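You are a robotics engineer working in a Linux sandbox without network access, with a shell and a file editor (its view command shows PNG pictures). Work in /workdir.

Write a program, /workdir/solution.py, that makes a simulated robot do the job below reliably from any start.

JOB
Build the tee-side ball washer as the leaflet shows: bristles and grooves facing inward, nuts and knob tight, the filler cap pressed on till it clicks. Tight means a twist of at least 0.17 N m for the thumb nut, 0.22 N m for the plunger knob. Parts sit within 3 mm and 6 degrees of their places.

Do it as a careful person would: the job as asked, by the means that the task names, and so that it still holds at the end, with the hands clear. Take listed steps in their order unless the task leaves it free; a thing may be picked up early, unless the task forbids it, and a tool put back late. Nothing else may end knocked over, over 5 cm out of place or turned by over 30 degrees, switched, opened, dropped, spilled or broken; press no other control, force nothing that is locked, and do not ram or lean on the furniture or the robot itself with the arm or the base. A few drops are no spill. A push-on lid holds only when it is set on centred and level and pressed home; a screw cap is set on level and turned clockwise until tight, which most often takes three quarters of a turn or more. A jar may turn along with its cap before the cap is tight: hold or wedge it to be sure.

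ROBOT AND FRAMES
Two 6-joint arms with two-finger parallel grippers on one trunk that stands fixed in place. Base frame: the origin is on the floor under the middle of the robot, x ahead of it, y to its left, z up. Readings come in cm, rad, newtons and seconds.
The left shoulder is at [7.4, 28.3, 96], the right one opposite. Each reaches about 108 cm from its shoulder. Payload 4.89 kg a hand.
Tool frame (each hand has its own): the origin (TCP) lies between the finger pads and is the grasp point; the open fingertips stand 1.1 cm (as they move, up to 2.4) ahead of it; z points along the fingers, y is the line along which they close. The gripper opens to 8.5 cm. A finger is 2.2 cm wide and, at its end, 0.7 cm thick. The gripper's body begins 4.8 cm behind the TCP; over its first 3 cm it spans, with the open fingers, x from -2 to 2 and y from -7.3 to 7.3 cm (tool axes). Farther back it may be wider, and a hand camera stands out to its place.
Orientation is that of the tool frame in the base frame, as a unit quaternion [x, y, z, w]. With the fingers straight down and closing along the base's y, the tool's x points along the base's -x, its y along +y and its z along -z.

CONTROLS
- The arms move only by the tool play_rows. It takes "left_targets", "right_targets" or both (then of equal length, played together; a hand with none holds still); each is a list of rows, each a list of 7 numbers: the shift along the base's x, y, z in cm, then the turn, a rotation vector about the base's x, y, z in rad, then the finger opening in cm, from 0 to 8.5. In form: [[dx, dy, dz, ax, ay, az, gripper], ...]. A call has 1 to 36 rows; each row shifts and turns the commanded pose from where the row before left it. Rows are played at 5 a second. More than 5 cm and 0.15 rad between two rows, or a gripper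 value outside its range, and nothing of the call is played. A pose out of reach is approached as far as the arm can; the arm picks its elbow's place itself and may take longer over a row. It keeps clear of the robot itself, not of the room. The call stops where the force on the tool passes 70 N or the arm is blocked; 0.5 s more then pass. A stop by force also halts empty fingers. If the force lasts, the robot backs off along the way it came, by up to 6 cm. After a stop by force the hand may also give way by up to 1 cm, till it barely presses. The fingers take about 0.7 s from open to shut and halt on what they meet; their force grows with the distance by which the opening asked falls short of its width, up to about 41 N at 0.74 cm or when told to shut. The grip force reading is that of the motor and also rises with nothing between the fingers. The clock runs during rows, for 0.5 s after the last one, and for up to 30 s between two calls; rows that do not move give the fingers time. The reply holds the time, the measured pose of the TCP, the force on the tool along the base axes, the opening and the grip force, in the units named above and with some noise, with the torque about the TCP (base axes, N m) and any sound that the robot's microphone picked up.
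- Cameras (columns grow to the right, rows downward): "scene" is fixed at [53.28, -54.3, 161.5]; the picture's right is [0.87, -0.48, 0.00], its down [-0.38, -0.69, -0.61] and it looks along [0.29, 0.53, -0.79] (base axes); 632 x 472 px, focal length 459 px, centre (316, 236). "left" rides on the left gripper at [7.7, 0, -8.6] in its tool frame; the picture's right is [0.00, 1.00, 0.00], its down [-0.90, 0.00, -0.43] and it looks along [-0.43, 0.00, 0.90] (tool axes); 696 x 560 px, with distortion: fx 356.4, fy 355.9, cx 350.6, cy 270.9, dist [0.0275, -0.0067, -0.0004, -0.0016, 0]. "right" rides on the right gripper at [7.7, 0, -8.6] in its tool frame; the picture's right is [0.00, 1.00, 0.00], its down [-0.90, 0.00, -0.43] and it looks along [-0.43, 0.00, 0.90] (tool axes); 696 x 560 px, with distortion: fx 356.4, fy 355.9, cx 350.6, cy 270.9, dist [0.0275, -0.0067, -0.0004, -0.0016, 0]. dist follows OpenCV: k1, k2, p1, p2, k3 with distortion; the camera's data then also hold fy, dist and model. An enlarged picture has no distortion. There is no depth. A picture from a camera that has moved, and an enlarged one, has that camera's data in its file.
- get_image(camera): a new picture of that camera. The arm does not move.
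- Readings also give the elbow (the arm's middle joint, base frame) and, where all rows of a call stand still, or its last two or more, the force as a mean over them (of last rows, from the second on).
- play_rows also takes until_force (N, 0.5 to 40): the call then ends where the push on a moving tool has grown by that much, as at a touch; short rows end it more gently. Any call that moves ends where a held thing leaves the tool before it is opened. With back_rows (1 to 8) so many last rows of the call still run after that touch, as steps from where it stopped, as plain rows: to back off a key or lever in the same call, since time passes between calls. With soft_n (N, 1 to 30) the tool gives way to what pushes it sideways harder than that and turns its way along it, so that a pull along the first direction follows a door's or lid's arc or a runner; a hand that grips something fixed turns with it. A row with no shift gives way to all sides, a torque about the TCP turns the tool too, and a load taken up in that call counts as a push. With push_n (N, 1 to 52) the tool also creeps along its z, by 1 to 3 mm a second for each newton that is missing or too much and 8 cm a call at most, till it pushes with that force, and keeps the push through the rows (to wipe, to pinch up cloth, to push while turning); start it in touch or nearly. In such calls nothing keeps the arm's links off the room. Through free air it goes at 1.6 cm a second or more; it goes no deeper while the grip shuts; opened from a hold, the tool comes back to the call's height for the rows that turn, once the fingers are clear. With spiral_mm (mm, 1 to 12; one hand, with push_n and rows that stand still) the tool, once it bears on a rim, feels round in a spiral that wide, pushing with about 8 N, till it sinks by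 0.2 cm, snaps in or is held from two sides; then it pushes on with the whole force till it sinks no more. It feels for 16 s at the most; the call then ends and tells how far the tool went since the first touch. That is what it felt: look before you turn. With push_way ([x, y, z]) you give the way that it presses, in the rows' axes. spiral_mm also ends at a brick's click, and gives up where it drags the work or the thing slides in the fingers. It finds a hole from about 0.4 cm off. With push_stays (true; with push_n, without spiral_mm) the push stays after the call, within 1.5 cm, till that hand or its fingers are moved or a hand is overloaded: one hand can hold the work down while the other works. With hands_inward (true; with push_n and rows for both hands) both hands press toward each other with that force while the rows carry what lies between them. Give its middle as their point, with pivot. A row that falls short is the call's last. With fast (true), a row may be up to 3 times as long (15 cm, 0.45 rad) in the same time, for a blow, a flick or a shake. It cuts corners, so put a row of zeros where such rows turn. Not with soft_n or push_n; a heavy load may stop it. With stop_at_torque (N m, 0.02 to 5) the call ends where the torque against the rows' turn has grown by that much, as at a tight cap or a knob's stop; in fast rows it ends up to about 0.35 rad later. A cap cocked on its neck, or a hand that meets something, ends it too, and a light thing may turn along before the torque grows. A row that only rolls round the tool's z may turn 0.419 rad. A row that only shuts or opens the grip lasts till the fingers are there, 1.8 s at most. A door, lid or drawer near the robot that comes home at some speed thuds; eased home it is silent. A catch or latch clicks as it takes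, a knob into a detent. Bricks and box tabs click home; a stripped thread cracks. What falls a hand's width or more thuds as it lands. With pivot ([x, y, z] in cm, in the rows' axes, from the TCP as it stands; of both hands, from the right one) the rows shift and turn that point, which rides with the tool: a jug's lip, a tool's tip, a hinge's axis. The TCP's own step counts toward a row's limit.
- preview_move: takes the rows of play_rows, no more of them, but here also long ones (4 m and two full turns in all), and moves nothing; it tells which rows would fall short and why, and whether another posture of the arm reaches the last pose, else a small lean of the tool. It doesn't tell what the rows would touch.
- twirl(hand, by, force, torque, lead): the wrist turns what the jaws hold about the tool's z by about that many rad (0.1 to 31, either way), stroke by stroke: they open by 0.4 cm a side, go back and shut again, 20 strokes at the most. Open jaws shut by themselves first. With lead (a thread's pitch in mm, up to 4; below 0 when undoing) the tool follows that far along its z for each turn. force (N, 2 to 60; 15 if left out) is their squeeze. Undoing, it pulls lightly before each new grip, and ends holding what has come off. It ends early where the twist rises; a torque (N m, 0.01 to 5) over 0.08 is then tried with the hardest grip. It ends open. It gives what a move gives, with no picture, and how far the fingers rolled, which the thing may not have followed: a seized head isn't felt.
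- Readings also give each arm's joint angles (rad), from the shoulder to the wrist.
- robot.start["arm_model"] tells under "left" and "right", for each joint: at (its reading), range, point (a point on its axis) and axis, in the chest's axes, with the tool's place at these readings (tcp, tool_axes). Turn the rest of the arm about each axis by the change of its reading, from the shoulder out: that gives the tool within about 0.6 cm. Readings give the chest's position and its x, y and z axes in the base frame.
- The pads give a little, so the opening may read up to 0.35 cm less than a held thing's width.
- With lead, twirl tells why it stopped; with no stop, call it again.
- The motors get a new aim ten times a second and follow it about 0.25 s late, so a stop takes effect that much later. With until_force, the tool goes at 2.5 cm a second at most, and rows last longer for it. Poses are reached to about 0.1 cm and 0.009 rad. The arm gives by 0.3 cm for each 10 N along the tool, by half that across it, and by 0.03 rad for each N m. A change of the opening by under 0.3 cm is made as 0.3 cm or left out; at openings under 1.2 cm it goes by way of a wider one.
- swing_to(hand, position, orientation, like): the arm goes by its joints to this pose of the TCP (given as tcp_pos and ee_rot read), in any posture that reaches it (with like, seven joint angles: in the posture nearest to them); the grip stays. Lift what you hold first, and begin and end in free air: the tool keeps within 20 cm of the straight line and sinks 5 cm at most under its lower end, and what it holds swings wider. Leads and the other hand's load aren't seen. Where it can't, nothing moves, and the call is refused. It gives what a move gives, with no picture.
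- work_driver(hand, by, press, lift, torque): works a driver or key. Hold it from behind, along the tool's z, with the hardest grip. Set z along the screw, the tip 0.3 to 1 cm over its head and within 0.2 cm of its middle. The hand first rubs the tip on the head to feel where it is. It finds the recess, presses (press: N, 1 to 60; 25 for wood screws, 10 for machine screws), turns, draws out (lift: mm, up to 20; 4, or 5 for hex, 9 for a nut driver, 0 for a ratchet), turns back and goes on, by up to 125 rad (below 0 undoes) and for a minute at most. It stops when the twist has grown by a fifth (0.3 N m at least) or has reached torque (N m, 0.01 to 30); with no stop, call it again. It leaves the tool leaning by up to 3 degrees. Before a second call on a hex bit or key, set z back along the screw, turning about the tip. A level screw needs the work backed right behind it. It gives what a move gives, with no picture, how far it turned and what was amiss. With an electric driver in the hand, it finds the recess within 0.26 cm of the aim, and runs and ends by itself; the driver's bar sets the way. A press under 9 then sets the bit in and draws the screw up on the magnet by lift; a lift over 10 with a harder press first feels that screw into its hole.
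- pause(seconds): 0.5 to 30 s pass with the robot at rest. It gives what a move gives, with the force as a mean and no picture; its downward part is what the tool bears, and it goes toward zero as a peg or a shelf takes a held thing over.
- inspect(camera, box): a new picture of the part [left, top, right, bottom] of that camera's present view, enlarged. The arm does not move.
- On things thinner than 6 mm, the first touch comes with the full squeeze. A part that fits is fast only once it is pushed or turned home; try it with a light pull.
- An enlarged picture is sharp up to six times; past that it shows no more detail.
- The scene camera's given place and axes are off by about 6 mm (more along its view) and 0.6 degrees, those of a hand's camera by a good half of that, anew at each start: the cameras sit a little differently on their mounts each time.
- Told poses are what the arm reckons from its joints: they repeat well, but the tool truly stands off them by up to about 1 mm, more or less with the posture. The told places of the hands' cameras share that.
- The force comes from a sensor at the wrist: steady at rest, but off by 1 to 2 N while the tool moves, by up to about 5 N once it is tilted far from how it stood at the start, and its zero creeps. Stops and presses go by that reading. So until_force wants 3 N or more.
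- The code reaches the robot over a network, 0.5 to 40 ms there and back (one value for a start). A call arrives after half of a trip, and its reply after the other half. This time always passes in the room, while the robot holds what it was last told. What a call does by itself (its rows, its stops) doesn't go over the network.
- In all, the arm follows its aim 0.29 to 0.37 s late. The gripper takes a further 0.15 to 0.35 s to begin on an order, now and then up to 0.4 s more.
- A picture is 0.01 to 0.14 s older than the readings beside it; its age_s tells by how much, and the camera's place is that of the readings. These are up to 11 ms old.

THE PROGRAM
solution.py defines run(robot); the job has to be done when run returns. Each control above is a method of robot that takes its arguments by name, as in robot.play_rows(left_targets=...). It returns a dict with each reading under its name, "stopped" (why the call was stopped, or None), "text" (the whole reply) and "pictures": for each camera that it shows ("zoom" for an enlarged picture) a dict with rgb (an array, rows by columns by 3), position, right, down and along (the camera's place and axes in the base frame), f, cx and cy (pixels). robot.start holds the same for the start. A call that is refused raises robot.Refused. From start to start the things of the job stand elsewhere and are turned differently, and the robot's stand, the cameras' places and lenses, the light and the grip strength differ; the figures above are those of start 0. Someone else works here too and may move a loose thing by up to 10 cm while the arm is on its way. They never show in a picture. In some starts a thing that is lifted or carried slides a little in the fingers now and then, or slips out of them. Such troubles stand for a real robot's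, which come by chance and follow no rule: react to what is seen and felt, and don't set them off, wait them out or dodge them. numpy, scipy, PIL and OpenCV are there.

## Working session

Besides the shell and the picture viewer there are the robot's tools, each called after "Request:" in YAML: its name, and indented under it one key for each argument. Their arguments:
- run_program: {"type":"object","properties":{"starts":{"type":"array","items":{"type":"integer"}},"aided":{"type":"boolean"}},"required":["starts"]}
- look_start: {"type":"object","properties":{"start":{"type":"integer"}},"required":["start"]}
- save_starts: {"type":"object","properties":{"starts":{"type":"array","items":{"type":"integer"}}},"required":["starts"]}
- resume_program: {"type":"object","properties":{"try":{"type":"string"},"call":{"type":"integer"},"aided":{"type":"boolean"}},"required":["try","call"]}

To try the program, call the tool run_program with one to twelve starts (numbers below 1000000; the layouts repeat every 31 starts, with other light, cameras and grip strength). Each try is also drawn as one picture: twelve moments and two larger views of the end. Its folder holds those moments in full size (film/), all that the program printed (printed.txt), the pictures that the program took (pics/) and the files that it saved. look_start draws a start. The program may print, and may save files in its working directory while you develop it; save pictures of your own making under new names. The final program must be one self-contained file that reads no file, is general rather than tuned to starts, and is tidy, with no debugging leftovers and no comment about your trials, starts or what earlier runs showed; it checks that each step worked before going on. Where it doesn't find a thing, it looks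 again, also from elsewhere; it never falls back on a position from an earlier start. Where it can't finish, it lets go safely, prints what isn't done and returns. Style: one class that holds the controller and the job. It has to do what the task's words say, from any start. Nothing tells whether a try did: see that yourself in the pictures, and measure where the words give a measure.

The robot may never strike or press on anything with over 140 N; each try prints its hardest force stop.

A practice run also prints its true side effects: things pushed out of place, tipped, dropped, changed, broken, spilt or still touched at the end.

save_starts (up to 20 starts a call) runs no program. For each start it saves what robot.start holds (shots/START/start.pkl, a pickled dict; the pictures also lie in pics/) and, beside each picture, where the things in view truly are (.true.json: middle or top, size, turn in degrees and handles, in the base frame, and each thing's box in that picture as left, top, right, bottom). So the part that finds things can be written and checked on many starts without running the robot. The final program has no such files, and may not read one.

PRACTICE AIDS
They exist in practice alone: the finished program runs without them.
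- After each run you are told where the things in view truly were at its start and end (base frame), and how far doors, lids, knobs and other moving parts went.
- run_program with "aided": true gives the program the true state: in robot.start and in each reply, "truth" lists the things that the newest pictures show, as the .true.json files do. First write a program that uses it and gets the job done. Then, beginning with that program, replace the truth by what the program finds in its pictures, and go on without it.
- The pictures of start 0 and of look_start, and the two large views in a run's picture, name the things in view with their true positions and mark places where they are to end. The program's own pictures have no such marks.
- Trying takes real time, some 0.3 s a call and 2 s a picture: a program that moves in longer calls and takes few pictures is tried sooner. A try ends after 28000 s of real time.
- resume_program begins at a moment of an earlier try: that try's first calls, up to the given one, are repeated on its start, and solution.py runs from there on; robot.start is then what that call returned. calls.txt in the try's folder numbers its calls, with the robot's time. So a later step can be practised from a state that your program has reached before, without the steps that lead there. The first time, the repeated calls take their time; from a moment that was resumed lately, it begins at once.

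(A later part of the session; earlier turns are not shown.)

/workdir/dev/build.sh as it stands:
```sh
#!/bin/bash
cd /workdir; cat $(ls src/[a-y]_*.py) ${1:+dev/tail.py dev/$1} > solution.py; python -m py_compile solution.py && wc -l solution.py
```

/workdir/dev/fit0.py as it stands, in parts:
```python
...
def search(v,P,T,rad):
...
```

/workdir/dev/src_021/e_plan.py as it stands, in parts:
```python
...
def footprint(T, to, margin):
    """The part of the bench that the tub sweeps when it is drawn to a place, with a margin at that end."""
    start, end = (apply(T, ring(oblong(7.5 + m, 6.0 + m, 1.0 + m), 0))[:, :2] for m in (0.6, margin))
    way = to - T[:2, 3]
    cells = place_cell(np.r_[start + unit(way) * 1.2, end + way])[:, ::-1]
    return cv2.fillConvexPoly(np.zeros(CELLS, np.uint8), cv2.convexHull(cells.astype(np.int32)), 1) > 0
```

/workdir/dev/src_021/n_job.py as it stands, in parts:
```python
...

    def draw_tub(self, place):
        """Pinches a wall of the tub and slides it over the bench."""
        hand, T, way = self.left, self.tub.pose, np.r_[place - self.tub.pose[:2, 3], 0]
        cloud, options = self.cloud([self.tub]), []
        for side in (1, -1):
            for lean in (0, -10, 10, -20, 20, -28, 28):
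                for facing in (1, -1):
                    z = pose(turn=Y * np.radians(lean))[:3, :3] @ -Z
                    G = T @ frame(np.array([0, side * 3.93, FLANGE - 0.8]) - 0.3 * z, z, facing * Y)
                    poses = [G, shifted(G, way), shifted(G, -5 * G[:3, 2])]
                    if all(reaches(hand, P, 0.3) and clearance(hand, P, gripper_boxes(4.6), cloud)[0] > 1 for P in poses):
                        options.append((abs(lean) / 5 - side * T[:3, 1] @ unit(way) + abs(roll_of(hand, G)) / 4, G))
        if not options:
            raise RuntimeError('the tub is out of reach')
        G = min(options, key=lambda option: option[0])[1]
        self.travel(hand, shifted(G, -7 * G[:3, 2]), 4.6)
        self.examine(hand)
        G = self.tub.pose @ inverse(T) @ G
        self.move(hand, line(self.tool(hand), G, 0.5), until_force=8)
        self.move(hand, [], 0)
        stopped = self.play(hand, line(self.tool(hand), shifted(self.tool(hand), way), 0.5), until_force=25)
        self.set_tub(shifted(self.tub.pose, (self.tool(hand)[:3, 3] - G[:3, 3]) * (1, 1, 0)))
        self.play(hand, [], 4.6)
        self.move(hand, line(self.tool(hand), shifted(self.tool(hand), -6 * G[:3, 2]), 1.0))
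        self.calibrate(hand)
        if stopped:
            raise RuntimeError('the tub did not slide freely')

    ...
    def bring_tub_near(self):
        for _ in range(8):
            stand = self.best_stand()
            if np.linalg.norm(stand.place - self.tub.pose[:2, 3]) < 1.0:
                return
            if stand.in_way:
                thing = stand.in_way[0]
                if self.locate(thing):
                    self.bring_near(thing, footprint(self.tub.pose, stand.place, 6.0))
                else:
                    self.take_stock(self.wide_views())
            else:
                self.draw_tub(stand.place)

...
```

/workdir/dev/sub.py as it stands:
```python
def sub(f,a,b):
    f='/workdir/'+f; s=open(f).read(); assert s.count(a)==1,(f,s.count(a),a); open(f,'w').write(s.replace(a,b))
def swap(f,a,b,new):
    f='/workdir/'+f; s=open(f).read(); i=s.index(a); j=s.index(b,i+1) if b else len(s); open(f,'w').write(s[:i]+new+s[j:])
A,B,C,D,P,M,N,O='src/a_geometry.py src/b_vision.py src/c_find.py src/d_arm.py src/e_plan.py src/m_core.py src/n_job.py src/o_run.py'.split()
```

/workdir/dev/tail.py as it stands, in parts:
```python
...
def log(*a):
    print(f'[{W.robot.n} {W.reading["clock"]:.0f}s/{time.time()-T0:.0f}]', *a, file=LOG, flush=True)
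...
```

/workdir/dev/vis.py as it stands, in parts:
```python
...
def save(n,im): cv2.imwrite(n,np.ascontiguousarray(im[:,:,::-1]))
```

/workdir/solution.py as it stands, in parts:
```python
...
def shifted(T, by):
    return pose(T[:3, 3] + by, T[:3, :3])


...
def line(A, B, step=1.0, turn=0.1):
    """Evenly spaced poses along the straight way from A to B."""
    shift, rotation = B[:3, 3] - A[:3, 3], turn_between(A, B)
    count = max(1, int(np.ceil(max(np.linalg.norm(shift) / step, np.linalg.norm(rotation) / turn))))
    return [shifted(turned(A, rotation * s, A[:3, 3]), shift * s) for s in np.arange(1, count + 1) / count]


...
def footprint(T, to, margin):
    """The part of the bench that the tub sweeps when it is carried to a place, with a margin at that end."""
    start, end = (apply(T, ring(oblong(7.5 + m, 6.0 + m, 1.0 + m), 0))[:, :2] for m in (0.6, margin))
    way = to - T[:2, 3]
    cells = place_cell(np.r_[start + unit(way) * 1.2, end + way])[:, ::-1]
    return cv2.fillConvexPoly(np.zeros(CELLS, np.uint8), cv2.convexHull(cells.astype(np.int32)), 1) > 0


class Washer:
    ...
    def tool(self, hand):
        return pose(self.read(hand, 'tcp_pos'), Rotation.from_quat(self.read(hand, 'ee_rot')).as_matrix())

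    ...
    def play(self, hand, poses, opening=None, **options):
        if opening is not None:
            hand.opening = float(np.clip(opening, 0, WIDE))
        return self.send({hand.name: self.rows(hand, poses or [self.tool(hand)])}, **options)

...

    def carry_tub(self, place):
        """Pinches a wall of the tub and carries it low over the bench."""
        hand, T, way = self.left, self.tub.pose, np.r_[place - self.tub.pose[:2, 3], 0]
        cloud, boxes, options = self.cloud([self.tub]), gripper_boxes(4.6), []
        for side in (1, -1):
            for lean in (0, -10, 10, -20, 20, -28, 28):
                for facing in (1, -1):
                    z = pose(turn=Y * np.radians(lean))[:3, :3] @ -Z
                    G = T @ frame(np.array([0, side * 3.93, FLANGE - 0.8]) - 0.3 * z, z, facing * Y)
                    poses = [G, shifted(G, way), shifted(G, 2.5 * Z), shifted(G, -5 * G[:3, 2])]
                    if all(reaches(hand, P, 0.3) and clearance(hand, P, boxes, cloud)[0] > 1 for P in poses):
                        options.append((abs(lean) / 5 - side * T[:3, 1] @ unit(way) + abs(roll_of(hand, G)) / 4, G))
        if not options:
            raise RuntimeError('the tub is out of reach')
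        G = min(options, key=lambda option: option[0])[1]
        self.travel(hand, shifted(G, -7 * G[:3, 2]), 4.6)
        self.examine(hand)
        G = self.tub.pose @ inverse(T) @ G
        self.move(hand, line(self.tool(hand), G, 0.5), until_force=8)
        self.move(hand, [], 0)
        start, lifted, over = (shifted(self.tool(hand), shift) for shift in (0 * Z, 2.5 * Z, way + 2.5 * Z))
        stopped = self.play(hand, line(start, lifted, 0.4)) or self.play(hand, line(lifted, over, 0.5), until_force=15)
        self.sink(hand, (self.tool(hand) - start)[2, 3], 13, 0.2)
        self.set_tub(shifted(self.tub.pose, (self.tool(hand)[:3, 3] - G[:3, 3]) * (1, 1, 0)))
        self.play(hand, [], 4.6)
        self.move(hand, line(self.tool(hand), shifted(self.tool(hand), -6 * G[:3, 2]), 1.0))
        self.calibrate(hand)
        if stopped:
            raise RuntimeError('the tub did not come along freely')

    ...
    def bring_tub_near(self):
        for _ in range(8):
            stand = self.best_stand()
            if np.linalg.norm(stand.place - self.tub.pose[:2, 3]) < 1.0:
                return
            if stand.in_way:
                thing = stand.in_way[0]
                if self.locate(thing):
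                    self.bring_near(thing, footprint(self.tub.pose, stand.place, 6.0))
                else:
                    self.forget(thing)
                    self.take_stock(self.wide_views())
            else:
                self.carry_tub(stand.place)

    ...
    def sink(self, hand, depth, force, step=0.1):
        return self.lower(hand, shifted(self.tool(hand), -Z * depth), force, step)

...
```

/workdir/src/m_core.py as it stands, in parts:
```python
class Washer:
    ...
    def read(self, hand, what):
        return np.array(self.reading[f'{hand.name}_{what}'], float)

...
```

```bash
cd /workdir && cat > /tmp/e1.py <<'EOF'
import sys; sys.path.insert(0,'dev')
from sub import *
sub(N, '''    def carry_tub(self, place):
        """Pinches a wall of the tub and carries it low over the bench."""''', '''    def draw_tub(self, place):
        """Pinches a wall of the tub, takes most of its weight and draws it over the bench."""''')
sub(N, "poses = [G, shifted(G, way), shifted(G, 2.5 * Z), shifted(G, -5 * G[:3, 2])]", "poses = [G, shifted(G, way), shifted(G, -5 * G[:3, 2])]")
sub(N, '''        start, lifted, over = (shifted(self.tool(hand), shift) for shift in (0 * Z, 2.5 * Z, way + 2.5 * Z))
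        stopped = self.play(hand, line(start, lifted, 0.4)) or self.play(hand, line(lifted, over, 0.5), until_force=15)
        self.sink(hand, (self.tool(hand) - start)[2, 3], 13, 0.2)
''', '''        corners = [shifted(self.tool(hand), shift) for shift in (0 * Z, 0.7 * Z, way + 0.7 * Z, way)]
        stopped = self.play(hand, [P for a, b in zip(corners, corners[1:]) for P in line(a, b, 0.5)], until_force=25)
''')
sub(N, "the tub did not come along freely", "the tub did not slide freely")
sub(N, "self.carry_tub(stand.place)", "self.draw_tub(stand.place)")
sub(P, "when it is carried to a place", "when it is drawn to a place")
EOF
python /tmp/e1.py && dev/build.sh && awk 'length>120' src/*.py; diff <(sed -n '/def draw_tub/,/def fitted/p' runs/029_start22/solution.py) <(sed -n '/def draw_tub/,/def fitted/p' solution.py) && echo same; cat dev/sum.py dev/nuts.py
```

```text
2054 solution.py
same
import sys,re,glob
for d in sorted(sum([glob.glob(a) for a in sys.argv[1:]],[])):
    out=[];cur=None
    for l in open(d+'/log.txt'):
        m=re.match(r'\[(\d+) (\d+)s/(\d+)\]\s+(.*)',l)
        if not m: continue
        n,t,rt,s=m.groups()
        if s.startswith('STEP'):
            cur=[s[5:8],0,'',0,0]; out.append(cur)
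        elif s.startswith('TROUBLE'): out.append(f'!{n}'); 
        elif cur:
            if 'until_force=5' in s and 'TOUCH' in s: cur[1]+=1
            if s.startswith('gauge'): cur[2]=s.split()[2]
            if s.startswith('took'): cur[3]+=1
            if s.startswith('> twirl'): cur[4]+=1
    print(d[5:],f'{t}s/{rt}',' '.join(c if isinstance(c,str) else c[0]+(f'x{c[3]}' if c[3]>1 else '')+(f'p{c[1]}' if c[1] else '')+(f't{c[4]}' if c[4] else '')+(f'({c[2]})' if c[2] and abs(float(c[2]))>0.12 else '') for c in out)[:420])
import sys,re,glob,numpy as np
kind=sys.argv[1]
for d in sorted(sum([glob.glob(a) for a in sys.argv[2:]],[])):
    cur=None; rows=[]
    for l in open(d+'/log.txt'):
        m=re.match(r'\[(\d+) (\d+)s/(\d+)\]\s+(.*)',l)
        if not m: continue
        n,t,rt,s=m.groups()
        if s.startswith('STEP'):
            cur=None
            if s[5:]==kind: cur=dict(n=n,t=[],h=None,err=None,op=None); rows.append(cur)
        elif cur:
            if s.startswith('in_hand'): cur['h']=np.array(s.split('[')[1].split(']')[0].split(),float); cur['t']=[]; cur['op']=s.split()[-1]
            if s.startswith('load TRUE'): cur['err']=s.split('[')[1].split(']')[0]
            if 'until_force=5' in s and 'TOUCH' in s:
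                p=eval('['+s.split('[')[1].split(']')[0]+']'); cur['t'].append((p,s.split()[2],re.search(r'row (\d+)',s).group(1)))
    for c in rows:
        if c['t']:
            p0=np.array(c['t'][0][0])
            print(d[5:],c['n'],c['t'][0][1],'h',c['h'].round(2),'err',' '.join(c['err'].split()) if c['err'] else '','|',' '.join(f"{p[2]-abs(c['h'][2])-74:.2f}r{r}" for p,_,r in c['t']),'| off',(np.array(c['t'][-1][0])-p0)[:2].round(2))
```

```bash
cd /workdir && sed -n 100,125p runs/028_start30/calls.txt | cut -c1-260; python -c "
for k in (30,22,5,19,23,26,7,28): print(k, [s for s in range(1000,1040) if s%31==k])"
```

```text
100 221.2 s inspect
101 224.5 s play_rows
102 224.5 s inspect
103 227.4 s play_rows
104 227.4 s inspect
105 231.7 s play_rows
106 231.8 s inspect
107 235.0 s play_rows
108 235.1 s inspect
109 241.3 s play_rows
110 241.3 s inspect
111 243.7 s play_rows
112 245.2 s play_rows
113 246.8 s play_rows
114 246.8 s inspect
115 251.1 s play_rows
116 251.1 s inspect
117 251.6 s inspect
118 252.9 s play_rows
119 254.7 s play_rows
120 255.5 s play_rows
121 256.6 s play_rows
122 257.6 s play_rows
123 260.8 s play_rows
124 265.2 s play_rows
125 266.9 s play_rows
30 [1022]
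22 [1014]
5 [1028]
19 [1011]
23 [1015]
26 [1018]
7 [1030]
28 [1020]
```

Request:
run_program:
  starts: [1022,1014,1015,1018]

```text
start 1022: the program ran to its end; ended at 1968 s after 648 calls; force stops 0; side effects: none; picture: runs/031_start1022/film.png
truly, at the start (base frame, cm): washer tub middle [88.9, 6.8, 81.5], turned -145.0 degrees; brush strip middle [89.2, 42.4, 80.4], turned -81.0 degrees; brush strip middle [90.0, 37.5, 80.4], turned -81.0 degrees; brush strip middle [90.8, 32.6, 80.4], turned -81.0 degrees; brush strip middle [91.6, 27.6, 80.4], turned -81.0 degrees; guide rail middle [81.5, 42.2, 80.4], turned -81.0 degrees; guide rail middle [82.2, 37.8, 80.4], turned -81.0 degrees; ball paddle middle [83.7, 28.9, 82.8], turned -81.0 degrees; lid gasket middle [85.8, -12.9, 75.4], turned -79.0 degrees; washer cover middle [68.0, -5.9, 75.6], turned 26.0 degrees; splash bumper middle [61.4, -34.6, 74.4], turned 130.0 degrees; thumb nut middle [105.2, -36.6, 74.5], turned -128.0 degrees; thumb nut middle [80.5, -42.1, 74.5], turned 145.0 degrees; thumb nut middle [83.5, -31.3, 75.5], turned 125.0 degrees; thumb nut middle [88.9, -40.4, 74.5], turned -161.0 degrees; plunger knob middle [97.2, -13.3, 76.0], turned -17.0 degrees
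truly, at the end (base frame, cm): washer tub middle [72.5, 3.8, 81.5], turned -143.0 degrees; brush strip middle [72.2, 6.4, 81.2], turned 37.0 degrees; brush strip middle [70.1, 4.8, 81.2], turned 37.0 degrees; brush strip middle [75.0, 2.8, 81.2], turned -143.0 degrees; brush strip middle [72.8, 1.1, 81.2], turned -143.0 degrees; guide rail middle [69.8, 1.7, 81.2], turned -143.0 degrees; ball paddle middle [72.4, 3.7, 83.6], turned 38.0 degrees; lid gasket middle [72.6, 3.8, 86.0], turned -142.0 degrees; washer cover middle [72.4, 3.7, 87.8], turned -143.0 degrees; splash bumper middle [72.4, 3.7, 89.9], turned -143.0 degrees; thumb nut middle [65.4, 3.6, 88.3], turned -110.0 degrees; thumb nut middle [74.5, 10.6, 88.3], turned -161.0 degrees; thumb nut middle [71.7, -2.4, 88.3], turned 127.0 degrees; thumb nut middle [78.7, 2.9, 88.3], turned -109.0 degrees; plunger knob middle [72.4, 3.7, 92.4], turned -98.0 degrees; filler cap middle [70.3, 6.6, 88.5], turned -116.0 degrees
Trouble: the tub is not where it was
Trouble: the knob is not on its seat
The ball washer is built.

start 1014: the program ran to its end; ended at 1778 s after 538 calls; force stops 0; side effects: none; picture: runs/031_start1014/film.png
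truly, at the start (base frame, cm): washer tub middle [86.7, 0.8, 81.5], turned 155.0 degrees; brush strip middle [83.3, 33.2, 80.4], turned -114.0 degrees; brush strip middle [81.3, 28.7, 80.4], turned -114.0 degrees; brush strip middle [79.3, 24.1, 80.4], turned -114.0 degrees; brush strip middle [77.2, 19.5, 80.4], turned -114.0 degrees; guide rail middle [76.8, 37.3, 80.4], turned -114.0 degrees; guide rail middle [74.9, 33.2, 80.4], turned -114.0 degrees; ball paddle middle [71.2, 25.0, 82.8], turned -114.0 degrees; lid gasket middle [95.7, -17.9, 75.4], turned 31.0 degrees; washer cover middle [79.7, -19.5, 75.6], turned -88.0 degrees; splash bumper middle [89.6, -48.7, 74.4], turned -153.0 degrees; thumb nut middle [64.8, -32.0, 74.5], turned 174.0 degrees; thumb nut middle [72.6, -7.6, 74.5], turned -49.0 degrees; thumb nut middle [72.8, -31.7, 75.5], turned 18.0 degrees; thumb nut middle [69.7, -18.9, 74.5], turned 61.0 degrees; plunger knob middle [79.1, -52.1, 76.0], turned -2.0 degrees
truly, at the end (base frame, cm): washer tub middle [77.2, 3.0, 81.5], turned 134.0 degrees; guide rail middle [79.5, 0.5, 81.2], turned -47.0 degrees; ball paddle middle [77.2, 3.0, 83.6], turned 135.0 degrees; lid gasket middle [77.2, 3.0, 86.0], turned 134.0 degrees; washer cover middle [77.1, 2.9, 87.8], turned 133.0 degrees; splash bumper middle [77.1, 2.9, 89.9], turned 134.0 degrees; thumb nut middle [76.3, 10.0, 88.3], turned 175.0 degrees; thumb nut middle [77.0, -3.2, 88.3], turned -85.0 degrees; thumb nut middle [84.1, 1.8, 88.3], turned 19.0 degrees; thumb nut middle [71.0, 3.1, 88.3], turned 79.0 degrees; plunger knob middle [77.1, 3.0, 92.4], turned 7.0 degrees; filler cap middle [79.7, 5.3, 88.5], turned 111.0 degrees
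Trouble: the thumb nut is not where it was
The ball washer is built.

start 1015: the program ran to its end; ended at 2008 s after 679 calls; force stops 0; side effects: none; picture: runs/031_start1015/film.png
truly, at the start (base frame, cm): washer tub middle [89.8, 5.4, 81.5], turned 54.0 degrees; brush strip middle [91.1, 35.1, 80.4], turned -130.0 degrees; brush strip middle [87.9, 31.2, 80.4], turned -130.0 degrees; brush strip middle [84.7, 27.4, 80.4], turned -130.0 degrees; brush strip middle [81.5, 23.5, 80.4], turned -130.0 degrees; guide rail middle [85.8, 40.8, 80.4], turned -130.0 degrees; guide rail middle [82.9, 37.3, 80.4], turned -130.0 degrees; ball paddle middle [77.2, 30.4, 82.8], turned -130.0 degrees; lid gasket middle [86.2, -14.4, 75.4], turned -86.0 degrees; washer cover middle [68.7, -0.6, 75.6], turned -114.0 degrees; splash bumper middle [73.1, -14.6, 74.4], turned -122.0 degrees; thumb nut middle [75.1, -45.8, 74.5], turned 171.0 degrees; thumb nut middle [70.0, -43.2, 74.5], turned 111.0 degrees; thumb nut middle [83.2, -43.6, 74.5], turned -73.0 degrees; thumb nut middle [81.2, -33.5, 75.5], turned 121.0 degrees; plunger knob middle [95.8, -37.6, 76.0], turned 102.0 degrees
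truly, at the end (base frame, cm): washer tub middle [72.4, 3.6, 81.5], turned 57.0 degrees; brush strip middle [73.7, 1.3, 81.2], turned -123.0 degrees; brush strip middle [75.1, 3.4, 81.2], turned -123.0 degrees; brush strip middle [69.8, 3.8, 81.2], turned 57.0 degrees; brush strip middle [71.3, 6.0, 81.2], turned 57.0 degrees; guide rail middle [70.5, 0.8, 81.2], turned -123.0 degrees; guide rail middle [74.4, 6.4, 81.2], turned 57.0 degrees; ball paddle middle [72.4, 3.6, 83.6], turned -123.0 degrees; lid gasket middle [72.3, 3.7, 86.0], turned 56.0 degrees; washer cover middle [72.3, 3.7, 87.8], turned 57.0 degrees; splash bumper middle [72.4, 3.5, 89.9], turned -127.0 degrees; thumb nut middle [66.3, 2.4, 88.3], turned 121.0 degrees; thumb nut middle [71.2, 9.7, 88.3], turned 124.0 degrees; thumb nut middle [79.1, 6.1, 88.3], turned -61.0 degrees; thumb nut middle [72.8, -3.4, 88.3], turned 123.0 degrees; plunger knob middle [72.4, 3.5, 92.4], turned -118.0 degrees
Trouble: stopped in row 5 (right hand): the held thing left the tool; the commanded pose is now the measured one
Trouble: the knob is not where it was
Trouble: stopped in row 8 (right hand): the held thing left the tool; the commanded pose is now the measured one
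The ball washer is built.

start 1018: the program ran to its end; ended at 1832 s after 554 calls; force stops 0; side effects: none; picture: runs/031_start1018/film.png
truly, at the start (base frame, cm): washer tub middle [85.7, 10.8, 81.5], turned 3.0 degrees; brush strip middle [84.6, 37.3, 80.4], turned -90.0 degrees; brush strip middle [84.6, 32.3, 80.4], turned -90.0 degrees; brush strip middle [84.6, 27.3, 80.4], turned -90.0 degrees; brush strip middle [84.6, 22.3, 80.4], turned -90.0 degrees; guide rail middle [77.0, 38.4, 80.4], turned -90.0 degrees; guide rail middle [77.0, 33.9, 80.4], turned -90.0 degrees; ball paddle middle [76.9, 24.9, 82.8], turned -90.0 degrees; lid gasket middle [90.3, -5.8, 74.9], turned -25.0 degrees; washer cover middle [69.2, -12.1, 75.6], turned -169.0 degrees; splash bumper middle [64.6, -23.2, 75.2], turned -171.0 degrees; thumb nut middle [72.0, 4.0, 74.5], turned -141.0 degrees; thumb nut middle [60.9, -30.3, 74.5], turned 123.0 degrees; thumb nut middle [86.7, -34.4, 75.5], turned 5.0 degrees; thumb nut middle [97.6, -20.6, 74.5], turned -94.0 degrees; plunger knob middle [101.2, -34.4, 76.0], turned 64.0 degrees
truly, at the end (base frame, cm): washer tub middle [70.2, 6.9, 81.5], turned -6.0 degrees; brush strip middle [68.7, 4.7, 81.2], turned 174.0 degrees; brush strip middle [71.3, 4.5, 81.2], turned 174.0 degrees; brush strip middle [69.2, 9.4, 81.2], turned -6.0 degrees; brush strip middle [71.7, 9.1, 81.2], turned -6.0 degrees; guide rail middle [66.8, 7.2, 81.2], turned 173.0 degrees; guide rail middle [73.5, 6.5, 81.2], turned -6.0 degrees; ball paddle middle [70.2, 6.9, 83.6], turned -5.0 degrees; lid gasket middle [70.2, 6.9, 86.0], turned -6.0 degrees; washer cover middle [70.2, 7.0, 87.8], turned -6.0 degrees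; splash bumper middle [70.2, 6.9, 89.9], turned 175.0 degrees; thumb nut middle [75.4, 2.2, 88.3], turned -171.0 degrees; thumb nut middle [64.1, 3.3, 88.3], turned 122.0 degrees; thumb nut middle [75.0, 10.8, 88.3], turned 16.0 degrees; thumb nut middle [66.3, 11.7, 88.3], turned -94.0 degrees; plunger knob middle [70.2, 7.0, 92.4], turned 65.0 degrees
Trouble: the thumb nut is not where it was
The ball washer is built.
```

View /workdir/runs/031_start1022/film.png

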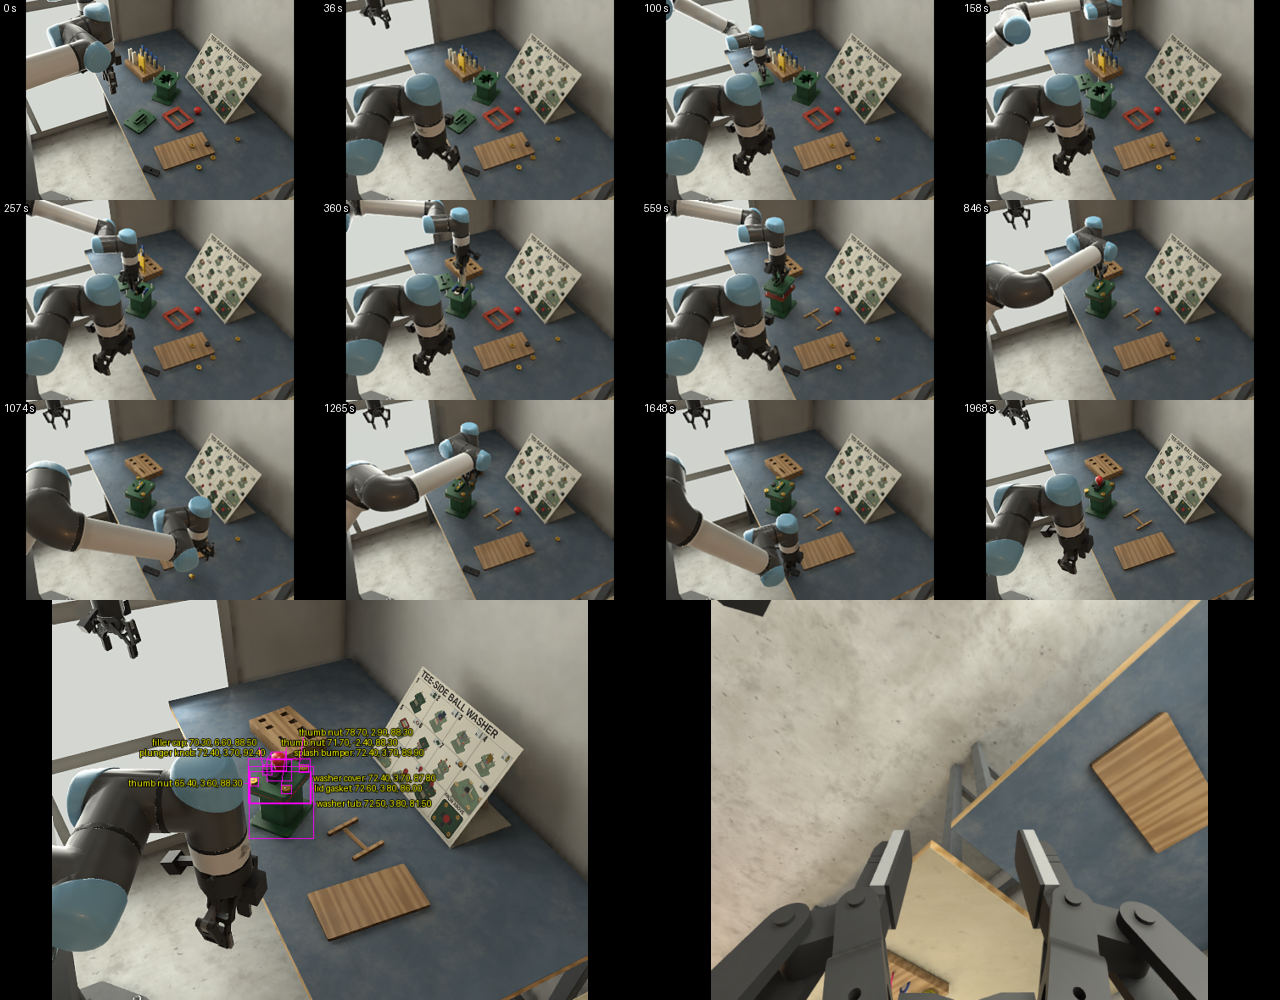

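```bash
cd /workdir; ls runs/031_start1022 runs/031_start1022/film; ls runs/031_start1022/pics | tail -30; tail -50 runs/031_start1022/calls.txt
```

```text
runs/031_start1022:
calls.txt
film
film.png
pics
printed.txt
solution.py

runs/031_start1022/film:
00_0s.png
01_36s.png
02_100s.png
03_158s.png
04_257s.png
05_360s.png
06_559s.png
07_846s.png
08_1074s.png
09_1265s.png
10_1648s.png
11_1968s.png
660_zoom.json
660_zoom.png
665_zoom.json
665_zoom.png
667_zoom.json
667_zoom.png
668_zoom.json
668_zoom.png
677_zoom.json
677_zoom.png
681_zoom.json
681_zoom.png
686_zoom.json
686_zoom.png
690_zoom.json
690_zoom.png
691_zoom.json
691_zoom.png
693_zoom.json
693_zoom.png
694_zoom.json
694_zoom.png
697_zoom.json
697_zoom.png
699_zoom.json
699_zoom.png
701_zoom.json
701_zoom.png
705_zoom.json
705_zoom.png
599 1727.3 s play_rows
600 1732.4 s play_rows
601 1732.5 s inspect
602 1735.2 s play_rows
603 1737.0 s play_rows
604 1738.3 s play_rows
605 1738.3 s inspect
606 1741.8 s play_rows
607 1741.9 s inspect
608 1742.2 s inspect
609 1743.5 s play_rows
610 1745.3 s play_rows
611 1746.2 s play_rows
612 1749.5 s play_rows
613 1750.8 s play_rows
614 1752.1 s play_rows
615 1753.3 s play_rows
616 1754.6 s play_rows
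617 1754.6 s inspect
618 1757.8 s play_rows
619 1813.8 s twirl
620 1815.5 s play_rows
621 1815.5 s inspect
622 1817.4 s play_rows
623 1882.7 s twirl
624 1883.8 s play_rows
625 1883.8 s inspect
626 1884.8 s play_rows
627 1885.7 s play_rows
628 1890.0 s play_rows
629 1890.0 s inspect
630 1890.1 s inspect
631 1892.7 s play_rows
632 1892.7 s inspect
633 1892.8 s inspect
634 1895.9 s play_rows
635 1899.2 s play_rows
636 1899.3 s inspect
637 1904.8 s play_rows
638 1904.9 s inspect
639 1906.8 s play_rows
640 1906.8 s inspect
641 1910.3 s play_rows
642 1960.0 s twirl
643 1961.0 s play_rows
644 1961.1 s inspect
645 1962.0 s play_rows
646 1963.3 s play_rows
647 1964.2 s play_rows
648 1968.3 s play_rows
```

```bash
cd /workdir && python -c "
from PIL import Image
fs=[677,681,686,701,705]
ims=[Image.open(f'runs/031_start1022/pics/{n}_zoom.png').convert('RGB') for n in fs]
print([i.size for i in ims])
W=Image.new('RGB',(3*600,2*483))
for k,i in enumerate(ims): W.paste(i.resize((600,483)),((k%3)*600,(k//3)*483))
W.save('/tmp/m.png')"
```

```text
[(696, 562), (696, 562), (696, 562), (696, 562), (696, 562)]
```

View /tmp/m.png

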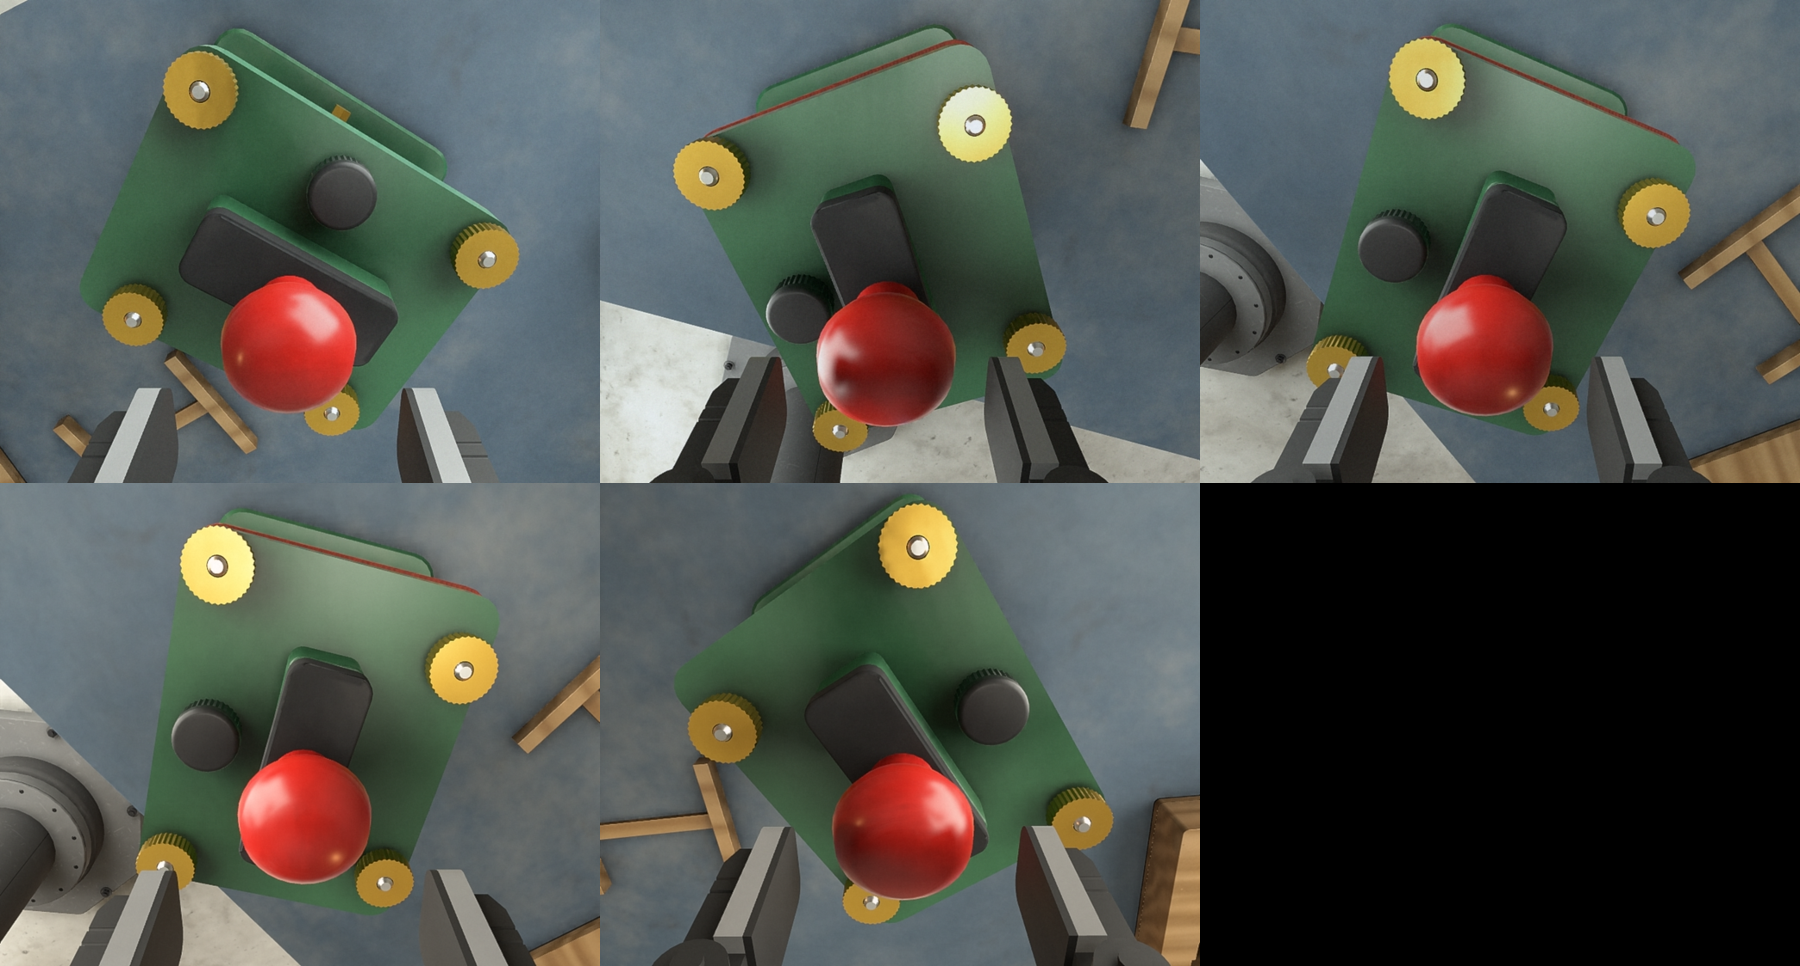

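```bash
cd /workdir && python - <<'EOF'
import re,glob,collections
res=collections.defaultdict(list)
for d in sorted(glob.glob('runs/02[68]_*')):
    lines=open(d+'/log.txt').read().split('\n')
    for i,l in enumerate(lines):
        m=re.search(r'gauge (\w+) (-?[\d.]+)',l)
        if m:
            k=m.group(1); fs=[]
            j=i-1
            while j>0 and ' fit ' in lines[j]:
                mm=re.search(r'fit (\w+) \d+ .* f([\d.]+) n(\d+)',lines[j])
                if mm and mm.group(1)==k: fs.append(float(mm.group(2)))
                j-=1
            if fs: res[k].append(max(fs))
for k,v in res.items():
    v=sorted(v); print(k,len(v),v[:8],'median',v[len(v)//2])
EOF
cat src/b_vision.py
```

```text
strip 88 [0.97, 1.0, 1.0, 1.0, 1.0, 1.0, 1.0, 1.0] median 1.0
rail 44 [0.97, 0.97, 0.97, 0.97, 0.97, 0.97, 0.98, 1.0] median 1.0
paddle 22 [0.86, 0.88, 0.92, 0.92, 0.92, 0.92, 0.94, 0.95] median 0.97
gasket 22 [0.81, 0.82, 0.83, 0.84, 0.86, 0.86, 0.88, 0.91] median 0.98
cover 22 [0.78, 0.79, 0.79, 0.81, 0.83, 0.84, 0.84, 0.85] median 0.87
nut 346 [0.86, 0.86, 0.89, 0.9, 0.91, 0.91, 0.91, 0.91] median 0.98
cap 40 [0.81, 0.89, 0.91, 0.91, 0.92, 0.93, 0.94, 0.94] median 0.98
bumper 20 [0.95, 0.95, 0.95, 0.95, 0.97, 0.98, 0.98, 0.98] median 1.0
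knob 80 [0.94, 0.94, 0.94, 0.95, 0.95, 0.95, 0.96, 0.96] median 0.98


# ---------------------------------------------------------------- pictures

ON_BENCH = (1, 1, 1e-4, 1e-5, 1e-5, 0.1)        # the spread of a thing that stands level on the bench
SWELL = 0.012                                   # how far outlines may seem to lie outside or inside
COARSE = (2.0, 1.5, 1.5, 1.0, 1.0, 0.7, 0.7, 0.5, 0.35)
FINE = (0.25, 0.15, 0.1, 0.07, 0.05, 0.04)      # how far from the model an edge is sought, round by round


def make_view(picture, mount):
    """A picture with its camera; mount.error is that camera's correction."""
    axes = np.array([picture['right'], picture['down'], picture['along']], float).T
    levels = [np.asarray(picture['rgb'], np.float32)]
    for _ in range(4):
        levels.append(cv2.pyrDown(levels[-1]))
    return Record(levels=levels, told=pose(picture['position'], Rotation.from_matrix(axes).as_matrix()),
                  mount=mount, f=np.array([picture['f'], picture.get('fy', picture['f'])], float),
                  centre=np.array([picture['cx'], picture['cy']]) - 0.5,
                  size=np.array(levels[0].shape[1::-1]), hidden=[], colours=None)


def camera_of(view):
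    return view.told @ view.mount.error


def project(view, points):
    C = camera_of(view)
    q = (np.asarray(points, float) - C[:3, 3]) @ C[:3, :3]
    return q[..., :2] / np.maximum(q[..., 2:], 0.1) * view.f + view.centre


def rays(view, pixels):
    n = (np.asarray(pixels, float) - view.centre) / view.f
    return unit(np.concatenate([n, np.ones_like(n[..., :1])], -1) @ camera_of(view)[:3, :3].T)


def sample(image, pixels):
    pixels = np.asarray(pixels, np.float32)
    return cv2.remap(image, pixels[..., 0], pixels[..., 1], cv2.INTER_LINEAR, borderMode=cv2.BORDER_REPLICATE)


def in_picture(view, pixels, border=3):
    return ((pixels > border) & (pixels < view.size - 1 - border)).all(-1)


def screened(points, eye, bodies):
    """Which points are hidden from the eye by the bodies: (solids, pose, margin) each."""
    hidden = np.zeros(len(points), bool)
    for solids, T, margin in bodies:
        start = (points - T[:3, 3]) @ T[:3, :3]
        way = (eye - T[:3, 3]) @ T[:3, :3] - start
        along = unit(way)
        for solid in solids:
            to = solid.middle - start
            aside = (to * to).sum(1) - np.maximum((to * along).sum(1), 0) ** 2
            near = np.flatnonzero((aside < (solid.radius + margin) ** 2) & ~hidden)
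            if len(near):
                outside = start[near] @ solid.planes[:, :3].T + solid.planes[:, 3] - margin
                rate = way[near] @ solid.planes[:, :3].T
                cut = -outside / np.where(abs(rate) < 1e-9, 1e-9, rate)
                enter = np.where(rate <= -1e-9, cut, 0).max(1).clip(0)
                leave = np.where(rate > -1e-9, cut, 1).min(1).clip(None, 1)
                hidden[near[enter < leave]] = True
    return hidden


def visible_edges(view, kind, T, others):
    """The model's edge samples that show in a view, and which of them are outlines."""
    shape, eye = MODELS[kind], camera_of(view)[:3, 3]
    edges = shape.edges
    to_eye = apply(inverse(T), eye) - edges[:, 0]
    front_1, front_2 = (to_eye * edges[:, 2]).sum(1) > 0, (to_eye * edges[:, 3]).sum(1) > 0
    outline = front_1 != front_2
    keep = outline | (front_1 & ((edges[:, 2] * edges[:, 3]).sum(1) < 0.6))
    edges, outline = edges[keep], outline[keep]
    points = apply(T, edges[:, 0])
    keep = in_picture(view, project(view, points))
    bodies = [(shape.solids, T, -0.025)] + view.hidden + [(MODELS[o.kind].solids, o.pose, 0.03) for o in others]
    keep[keep] = ~screened(points[keep], eye, bodies)
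    return edges[keep], outline[keep]


def find_edges(view, points, directions, reach):
    """The strongest near edge across each sample: its pixel, its normal and its strength."""
    pixels = project(view, points)
    along = unit(project(view, points + 0.01 * directions) - pixels)
    normal = along[:, ::-1] * (-1, 1)
    scale = view.f[0] / np.linalg.norm(points.mean(0) - camera_of(view)[:3, 3])
    reach = max(reach * scale, 2.0)
    octave = int(np.clip(np.log2(reach / 4), 0, 4))
    step = 0.5 * 2 ** octave
    count = int(reach / step) + 4
    across = np.arange(-count, count + 1) * step
    line = pixels[:, None] + across[None, :, None] * normal[:, None]
    profile = sum(sample(view.levels[octave], (line + k * step * along[:, None]) / 2 ** octave)
                  for k in (-3, 0, 3)) / 3
    slope = np.linalg.norm(gaussian_filter1d(profile, 1.4, axis=1, order=1), axis=2)
    peak = np.zeros_like(slope, bool)
    peak[:, 1:-1] = (slope[:, 1:-1] >= slope[:, :-2]) & (slope[:, 1:-1] > slope[:, 2:])
    merit = np.sqrt(slope) * peak * np.exp(-0.5 * (across / reach) ** 2) * (abs(across) <= reach)
    best, rows = merit.argmax(1).clip(1, len(across) - 2), np.arange(len(points))
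    a, b, c = (slope[rows, best + k] for k in (-1, 0, 1))
    offset = across[best] + step * np.clip(0.5 * (a - c) / (a - 2 * b + c - 1e-9), -1, 1)
    return pixels + offset[:, None] * normal, along, b * (merit[rows, best] > 0), 1 / scale


def fit(views, kind, T, spread, reaches, others=(), axes=np.eye(3), pivot=None, mount=None):
    """Fits a model's edges to the views.

    spread tells how far the pose may be off: three shifts and three turns, in the given axes and about
    the pivot. With a mount, that camera's correction is fitted too. The result has the pose, the share
    of the model's edges that were found, and their number.
    """
    T = T.copy()
    centre = MODELS[kind].middle if pivot is None else apply(inverse(T), pivot)
    stiffness = 1 / np.square(np.r_[spread, SWELL, [0.4] * 3, [0.008] * 3][:13 if mount else 7])
    gone = np.zeros(len(stiffness))
    for reach in reaches:
        about, slopes, gaps, noise, strong, chosen = apply(T, centre), [], [], [], [], []
        for view in views:
            edges, outline = visible_edges(view, kind, T, others)
            if reach > 0.08:
                edges, outline = edges[outline], outline[outline]
            if len(edges) < 4:
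                continue
            points, C = apply(T, edges[:, 0]), camera_of(view)
            pixels, along, strength, pixel_size = find_edges(view, points, edges[:, 1] @ T[:3, :3].T, reach)
            normal = unit(np.cross(rays(view, pixels), rays(view, pixels + along)))
            outward = np.sign(((edges[:, 2] + edges[:, 3]) @ T[:3, :3].T * normal).sum(1)) * outline
            slope = [normal @ axes, np.cross(points - about, normal) @ axes, outward[:, None]]
            if mount:
                slope += [-normal @ C[:3, :3], -np.cross(points - C[:3, 3], normal) @ C[:3, :3]]
            slopes.append(np.hstack(slope))
            gaps.append(((points - C[:3, 3]) * normal).sum(1))
            noise.append(np.full(len(points), 0.012 + 0.5 * pixel_size))
            strong.append(strength > 1.3)
            chosen.append(outline)
        if not slopes:
            return Record(pose=T, found=0.0, count=0, gap=1.0, evidence=0.0)
        slopes, gaps, noise, strong, chosen = map(np.concatenate, (slopes, gaps, noise, strong, chosen))
        width, step = np.maximum(noise, reach / 4), np.zeros(len(gone))
        for _ in range(8):
            weight = strong * np.where(chosen, 1, 0.5) / (width ** 2 + (gaps + slopes @ step) ** 2) / 4
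            step = -np.linalg.solve((slopes.T * weight) @ slopes + np.diag(stiffness),
                                    (slopes.T * weight) @ gaps + stiffness * gone)
        gone += step
        gone[6] = 0
        T = shifted(turned(T, axes @ step[3:6], about), axes @ step[:3])
        if mount:
            mount.error = mount.error @ pose(step[7:10], step[10:])
    left = abs(gaps + slopes @ step)
    hit = strong & (left < 1.6 * noise)
    return Record(pose=T, found=float(hit[chosen].mean()) if chosen.any() else 0.0, count=int(chosen.sum()),
                  evidence=float((np.where(chosen, 1, 0.5) * (hit - 0.5)).sum() / len(views) / 60),
                  gap=float(np.median(left[strong])) if strong.any() else 1.0)
```

```bash
cd /workdir && cat dev/lib.py; cat runs/031_start1022/pics/686_zoom.json; sed -n 1,100p runs/031_start1022/calls.txt | awk '{printf "%s:%s:%s ", $1,$2,substr($4,1,1)}'
```

```text
import glob,json,sys,time,pickle
src=''.join(open(f).read() for f in sorted(glob.glob('/workdir/src/[a-y]_*.py')))
exec(compile(src,'main','exec'))
np.set_printoptions(precision=3,suppress=True,linewidth=170)
def loadpic(png):
    j=json.load(open(png[:-4]+'.json')); j['rgb']=cv2.imread(png)[:,:,::-1].copy(); return j
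def overlay(view,items,k=1,others=()):
    im=cv2.resize(view.levels[0].astype(np.uint8)[:,:,::-1],None,fx=k,fy=k,interpolation=cv2.INTER_CUBIC)
    for kind,T in items:
        e,o=visible_edges(view,kind,T,others)
        for u,oo in zip((project(view,apply(T,e[:,0]))+.5)*k-.5,o):
            cv2.circle(im,(int(u[0]*16),int(u[1]*16)),18,(255,0,255) if oo else (255,255,0),-1,cv2.LINE_AA,4)
    return im
def mont(ims,cols,name,scale=1):
    ims=[cv2.resize(i,None,fx=scale,fy=scale,interpolation=cv2.INTER_AREA if scale<1 else cv2.INTER_CUBIC) for i in ims]
    h=max(i.shape[0] for i in ims);w=max(i.shape[1] for i in ims)
    M=np.zeros((((len(ims)+cols-1)//cols)*h,cols*w,3),np.uint8)
    for k,i in enumerate(ims): M[(k//cols)*h:(k//cols)*h+i.shape[0],(k%cols)*w:(k%cols)*w+i.shape[1]]=i
    cv2.imwrite(name,M)
def truth(s):
    seen={}
    for c in ['scene','left','right']:
        for t in json.load(open(f'/workdir/shots/{s%31}/pics/000_{c}.true.json'))['things']:
            seen.setdefault((t['name'],tuple(t['centre'])),t)
    return list(seen.values())
def ps(T): return f"{T[:3,3]} yaw {yaw_of(T):.2f} tilt {angle(T[:3,2],Z):.2f}"
CC=dict(green=(0,200,0),red=(0,0,255),brass=(0,255,255),black=(255,0,255),wood=(30,70,140),white=(255,255,255),blue=(255,128,0),bench=(70,70,70))
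def classimg(v):
    c=colours_of(v); return np.clip(sum(c[k][...,None]*np.array(x) for k,x in CC.items()),0,255).astype(np.uint8)
KIND={'washer tub':'tub','lid gasket':'gasket','washer cover':'cover','splash bumper':'bumper','thumb nut':'nut','plunger knob':'knob','ball paddle':'paddle','guide rail':'rail','brush strip':'strip','filler cap':'cap'}
def survey_set(run):
    M=[Record(error=np.eye(4)),Record(error=np.eye(4))]
    V=[make_view(loadpic(f),M[i%2]) for i,f in enumerate(sorted(glob.glob(f'{run}/pics/*zoom.png'))[:4])]
    for v in V: v.hidden=[([convex(c) for c in gripper_boxes(8.5).corners[5:]],v.told@inverse(CAMERA),0.06)]
    for k in (0,1): M[k].bench=np.mean([bench_colour(v) for v in V[k::2]],0)
    return V
def getview(run,n,mount,hidden):
    v=make_view(loadpic(f'{run}/pics/{n:03d}_zoom.png'),mount); v.hidden=hidden; v.n=n; return v
def getrec(f):
    run=f.rsplit('/',1)[0]; vs,kind,T,a,k,r=pickle.load(open(f,'rb'))
    return [getview(run,*x) for x in vs],kind,T,a,k,r
def crop(im,view,kind,T,k=1,m=1.25):
    uv=(project(view,apply(T,MODELS[kind].corners))+.5)*k; c=(uv.min(0)+uv.max(0))/2; r=(uv.max(0)-uv.min(0)).max()/2*m
    return cv2.warpAffine(im,np.c_[np.eye(2)*r/160,c-r],(320,320),flags=cv2.INTER_LINEAR|cv2.WARP_INVERSE_MAP)
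def tile(view,kind,T,others=(),size=320,m=1.25):
    uv=project(view,apply(T,MODELS[kind].corners)); c=(uv.min(0)+uv.max(0))/2; r=(uv.max(0)-uv.min(0)).max()/2*m; k=size/2/r
    im=cv2.warpAffine(view.levels[0].astype(np.uint8)[:,:,::-1],np.c_[np.eye(2)/k,c-r],(size,size),flags=cv2.INTER_CUBIC|cv2.WARP_INVERSE_MAP)
    e,o=visible_edges(view,kind,T,others)
    for u,oo in zip((project(view,apply(T,e[:,0]))-c+r)*k,o): cv2.circle(im,(int(u[0]*16),int(u[1]*16)),14,(255,0,255) if oo else (255,255,0),-1,cv2.LINE_AA,4)
    cv2.putText(im,f'{getattr(view,"n","")} {kind}',(3,14),0,.5,(255,255,255)); return im
def fs(r): return 'None' if r is None else f"{ps(r.pose)} found {r.found:.2f} n {r.count} ev {r.evidence:.2f} ov {getattr(r,'overlap',0):.2f}"
def picfile(run,n):
    calls=[int(l.split()[0]) for l in open(f'{run}/calls.txt') if l.split()[-1]=='inspect']
    fs_=sorted(glob.glob(f'{run}/pics/*_zoom.png'),key=lambda f:int(f.split('/')[-1].split('_')[0]))
    return fs_[calls.index(n)-len(calls)]
def getview(run,n,mount,hidden):
    v=make_view(loadpic(picfile(run,n)),mount); v.hidden=hidden; v.n=n; return v
{"position": [76.15, 10.3, 105.65], "right": [0.8556, -0.5175, 0.0105], "down": [-0.473, -0.7734, 0.4221], "along": [-0.2103, -0.3662, -0.9065], "f": 595.4, "cx": 347.1, "cy": 324.9, "age_s": 0.025}1:2.5:p 2:2.6:i 3:2.6:i 4:5.2:p 5:5.2:i 6:5.2:i 7:11.1:p 8:16.4:p 9:16.4:i 10:19.5:p 11:19.6:i 12:23.5:p 13:23.5:i 14:26.6:p 15:26.7:i 16:30.0:p 17:30.1:i 18:36.0:p 19:39.7:p 20:39.8:i 21:43.1:p 22:43.1:i 23:46.1:p 24:46.1:i 25:50.2:p 26:50.3:i 27:53.2:p 28:53.2:i 29:57.5:p 30:57.6:i 31:59.5:p 32:59.5:i 33:68.6:p 34:71.9:p 35:71.9:i 36:75.0:p 37:75.1:i 38:86.2:p 39:90.1:p 40:90.2:i 41:92.9:p 42:94.9:p 43:96.2:p 44:96.2:i 45:99.8:p 46:99.8:i 47:105.4:p 48:106.6:p 49:108.3:p 50:111.3:p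 51:111.3:i 52:114.8:p 53:116.7:p 54:124.6:p 55:125.9:p 56:128.0:p 57:129.8:p 58:133.1:p 59:133.2:i 60:136.5:p 61:136.5:i 62:139.5:p 63:139.5:i 64:143.8:p 65:143.9:i 66:147.2:p 67:147.3:i 68:158.0:p 69:159.0:p 70:159.1:i 71:161.8:p 72:163.2:p 73:164.9:p 74:164.9:i 75:168.7:p 76:168.8:i 77:169.3:i 78:170.6:p 79:172.5:p 80:173.4:p 81:177.2:p 82:181.3:p 83:182.5:p 84:183.8:p 85:185.1:p 86:185.1:i 87:189.8:p 88:189.8:i 89:192.3:p 90:193.4:p 91:194.4:p 92:195.5:p 93:197.0:p 94:198.6:p 95:198.7:i 96:203.4:p 97:203.4:i 98:204.0:i 99:205.3:p 100:207.2:p 
```

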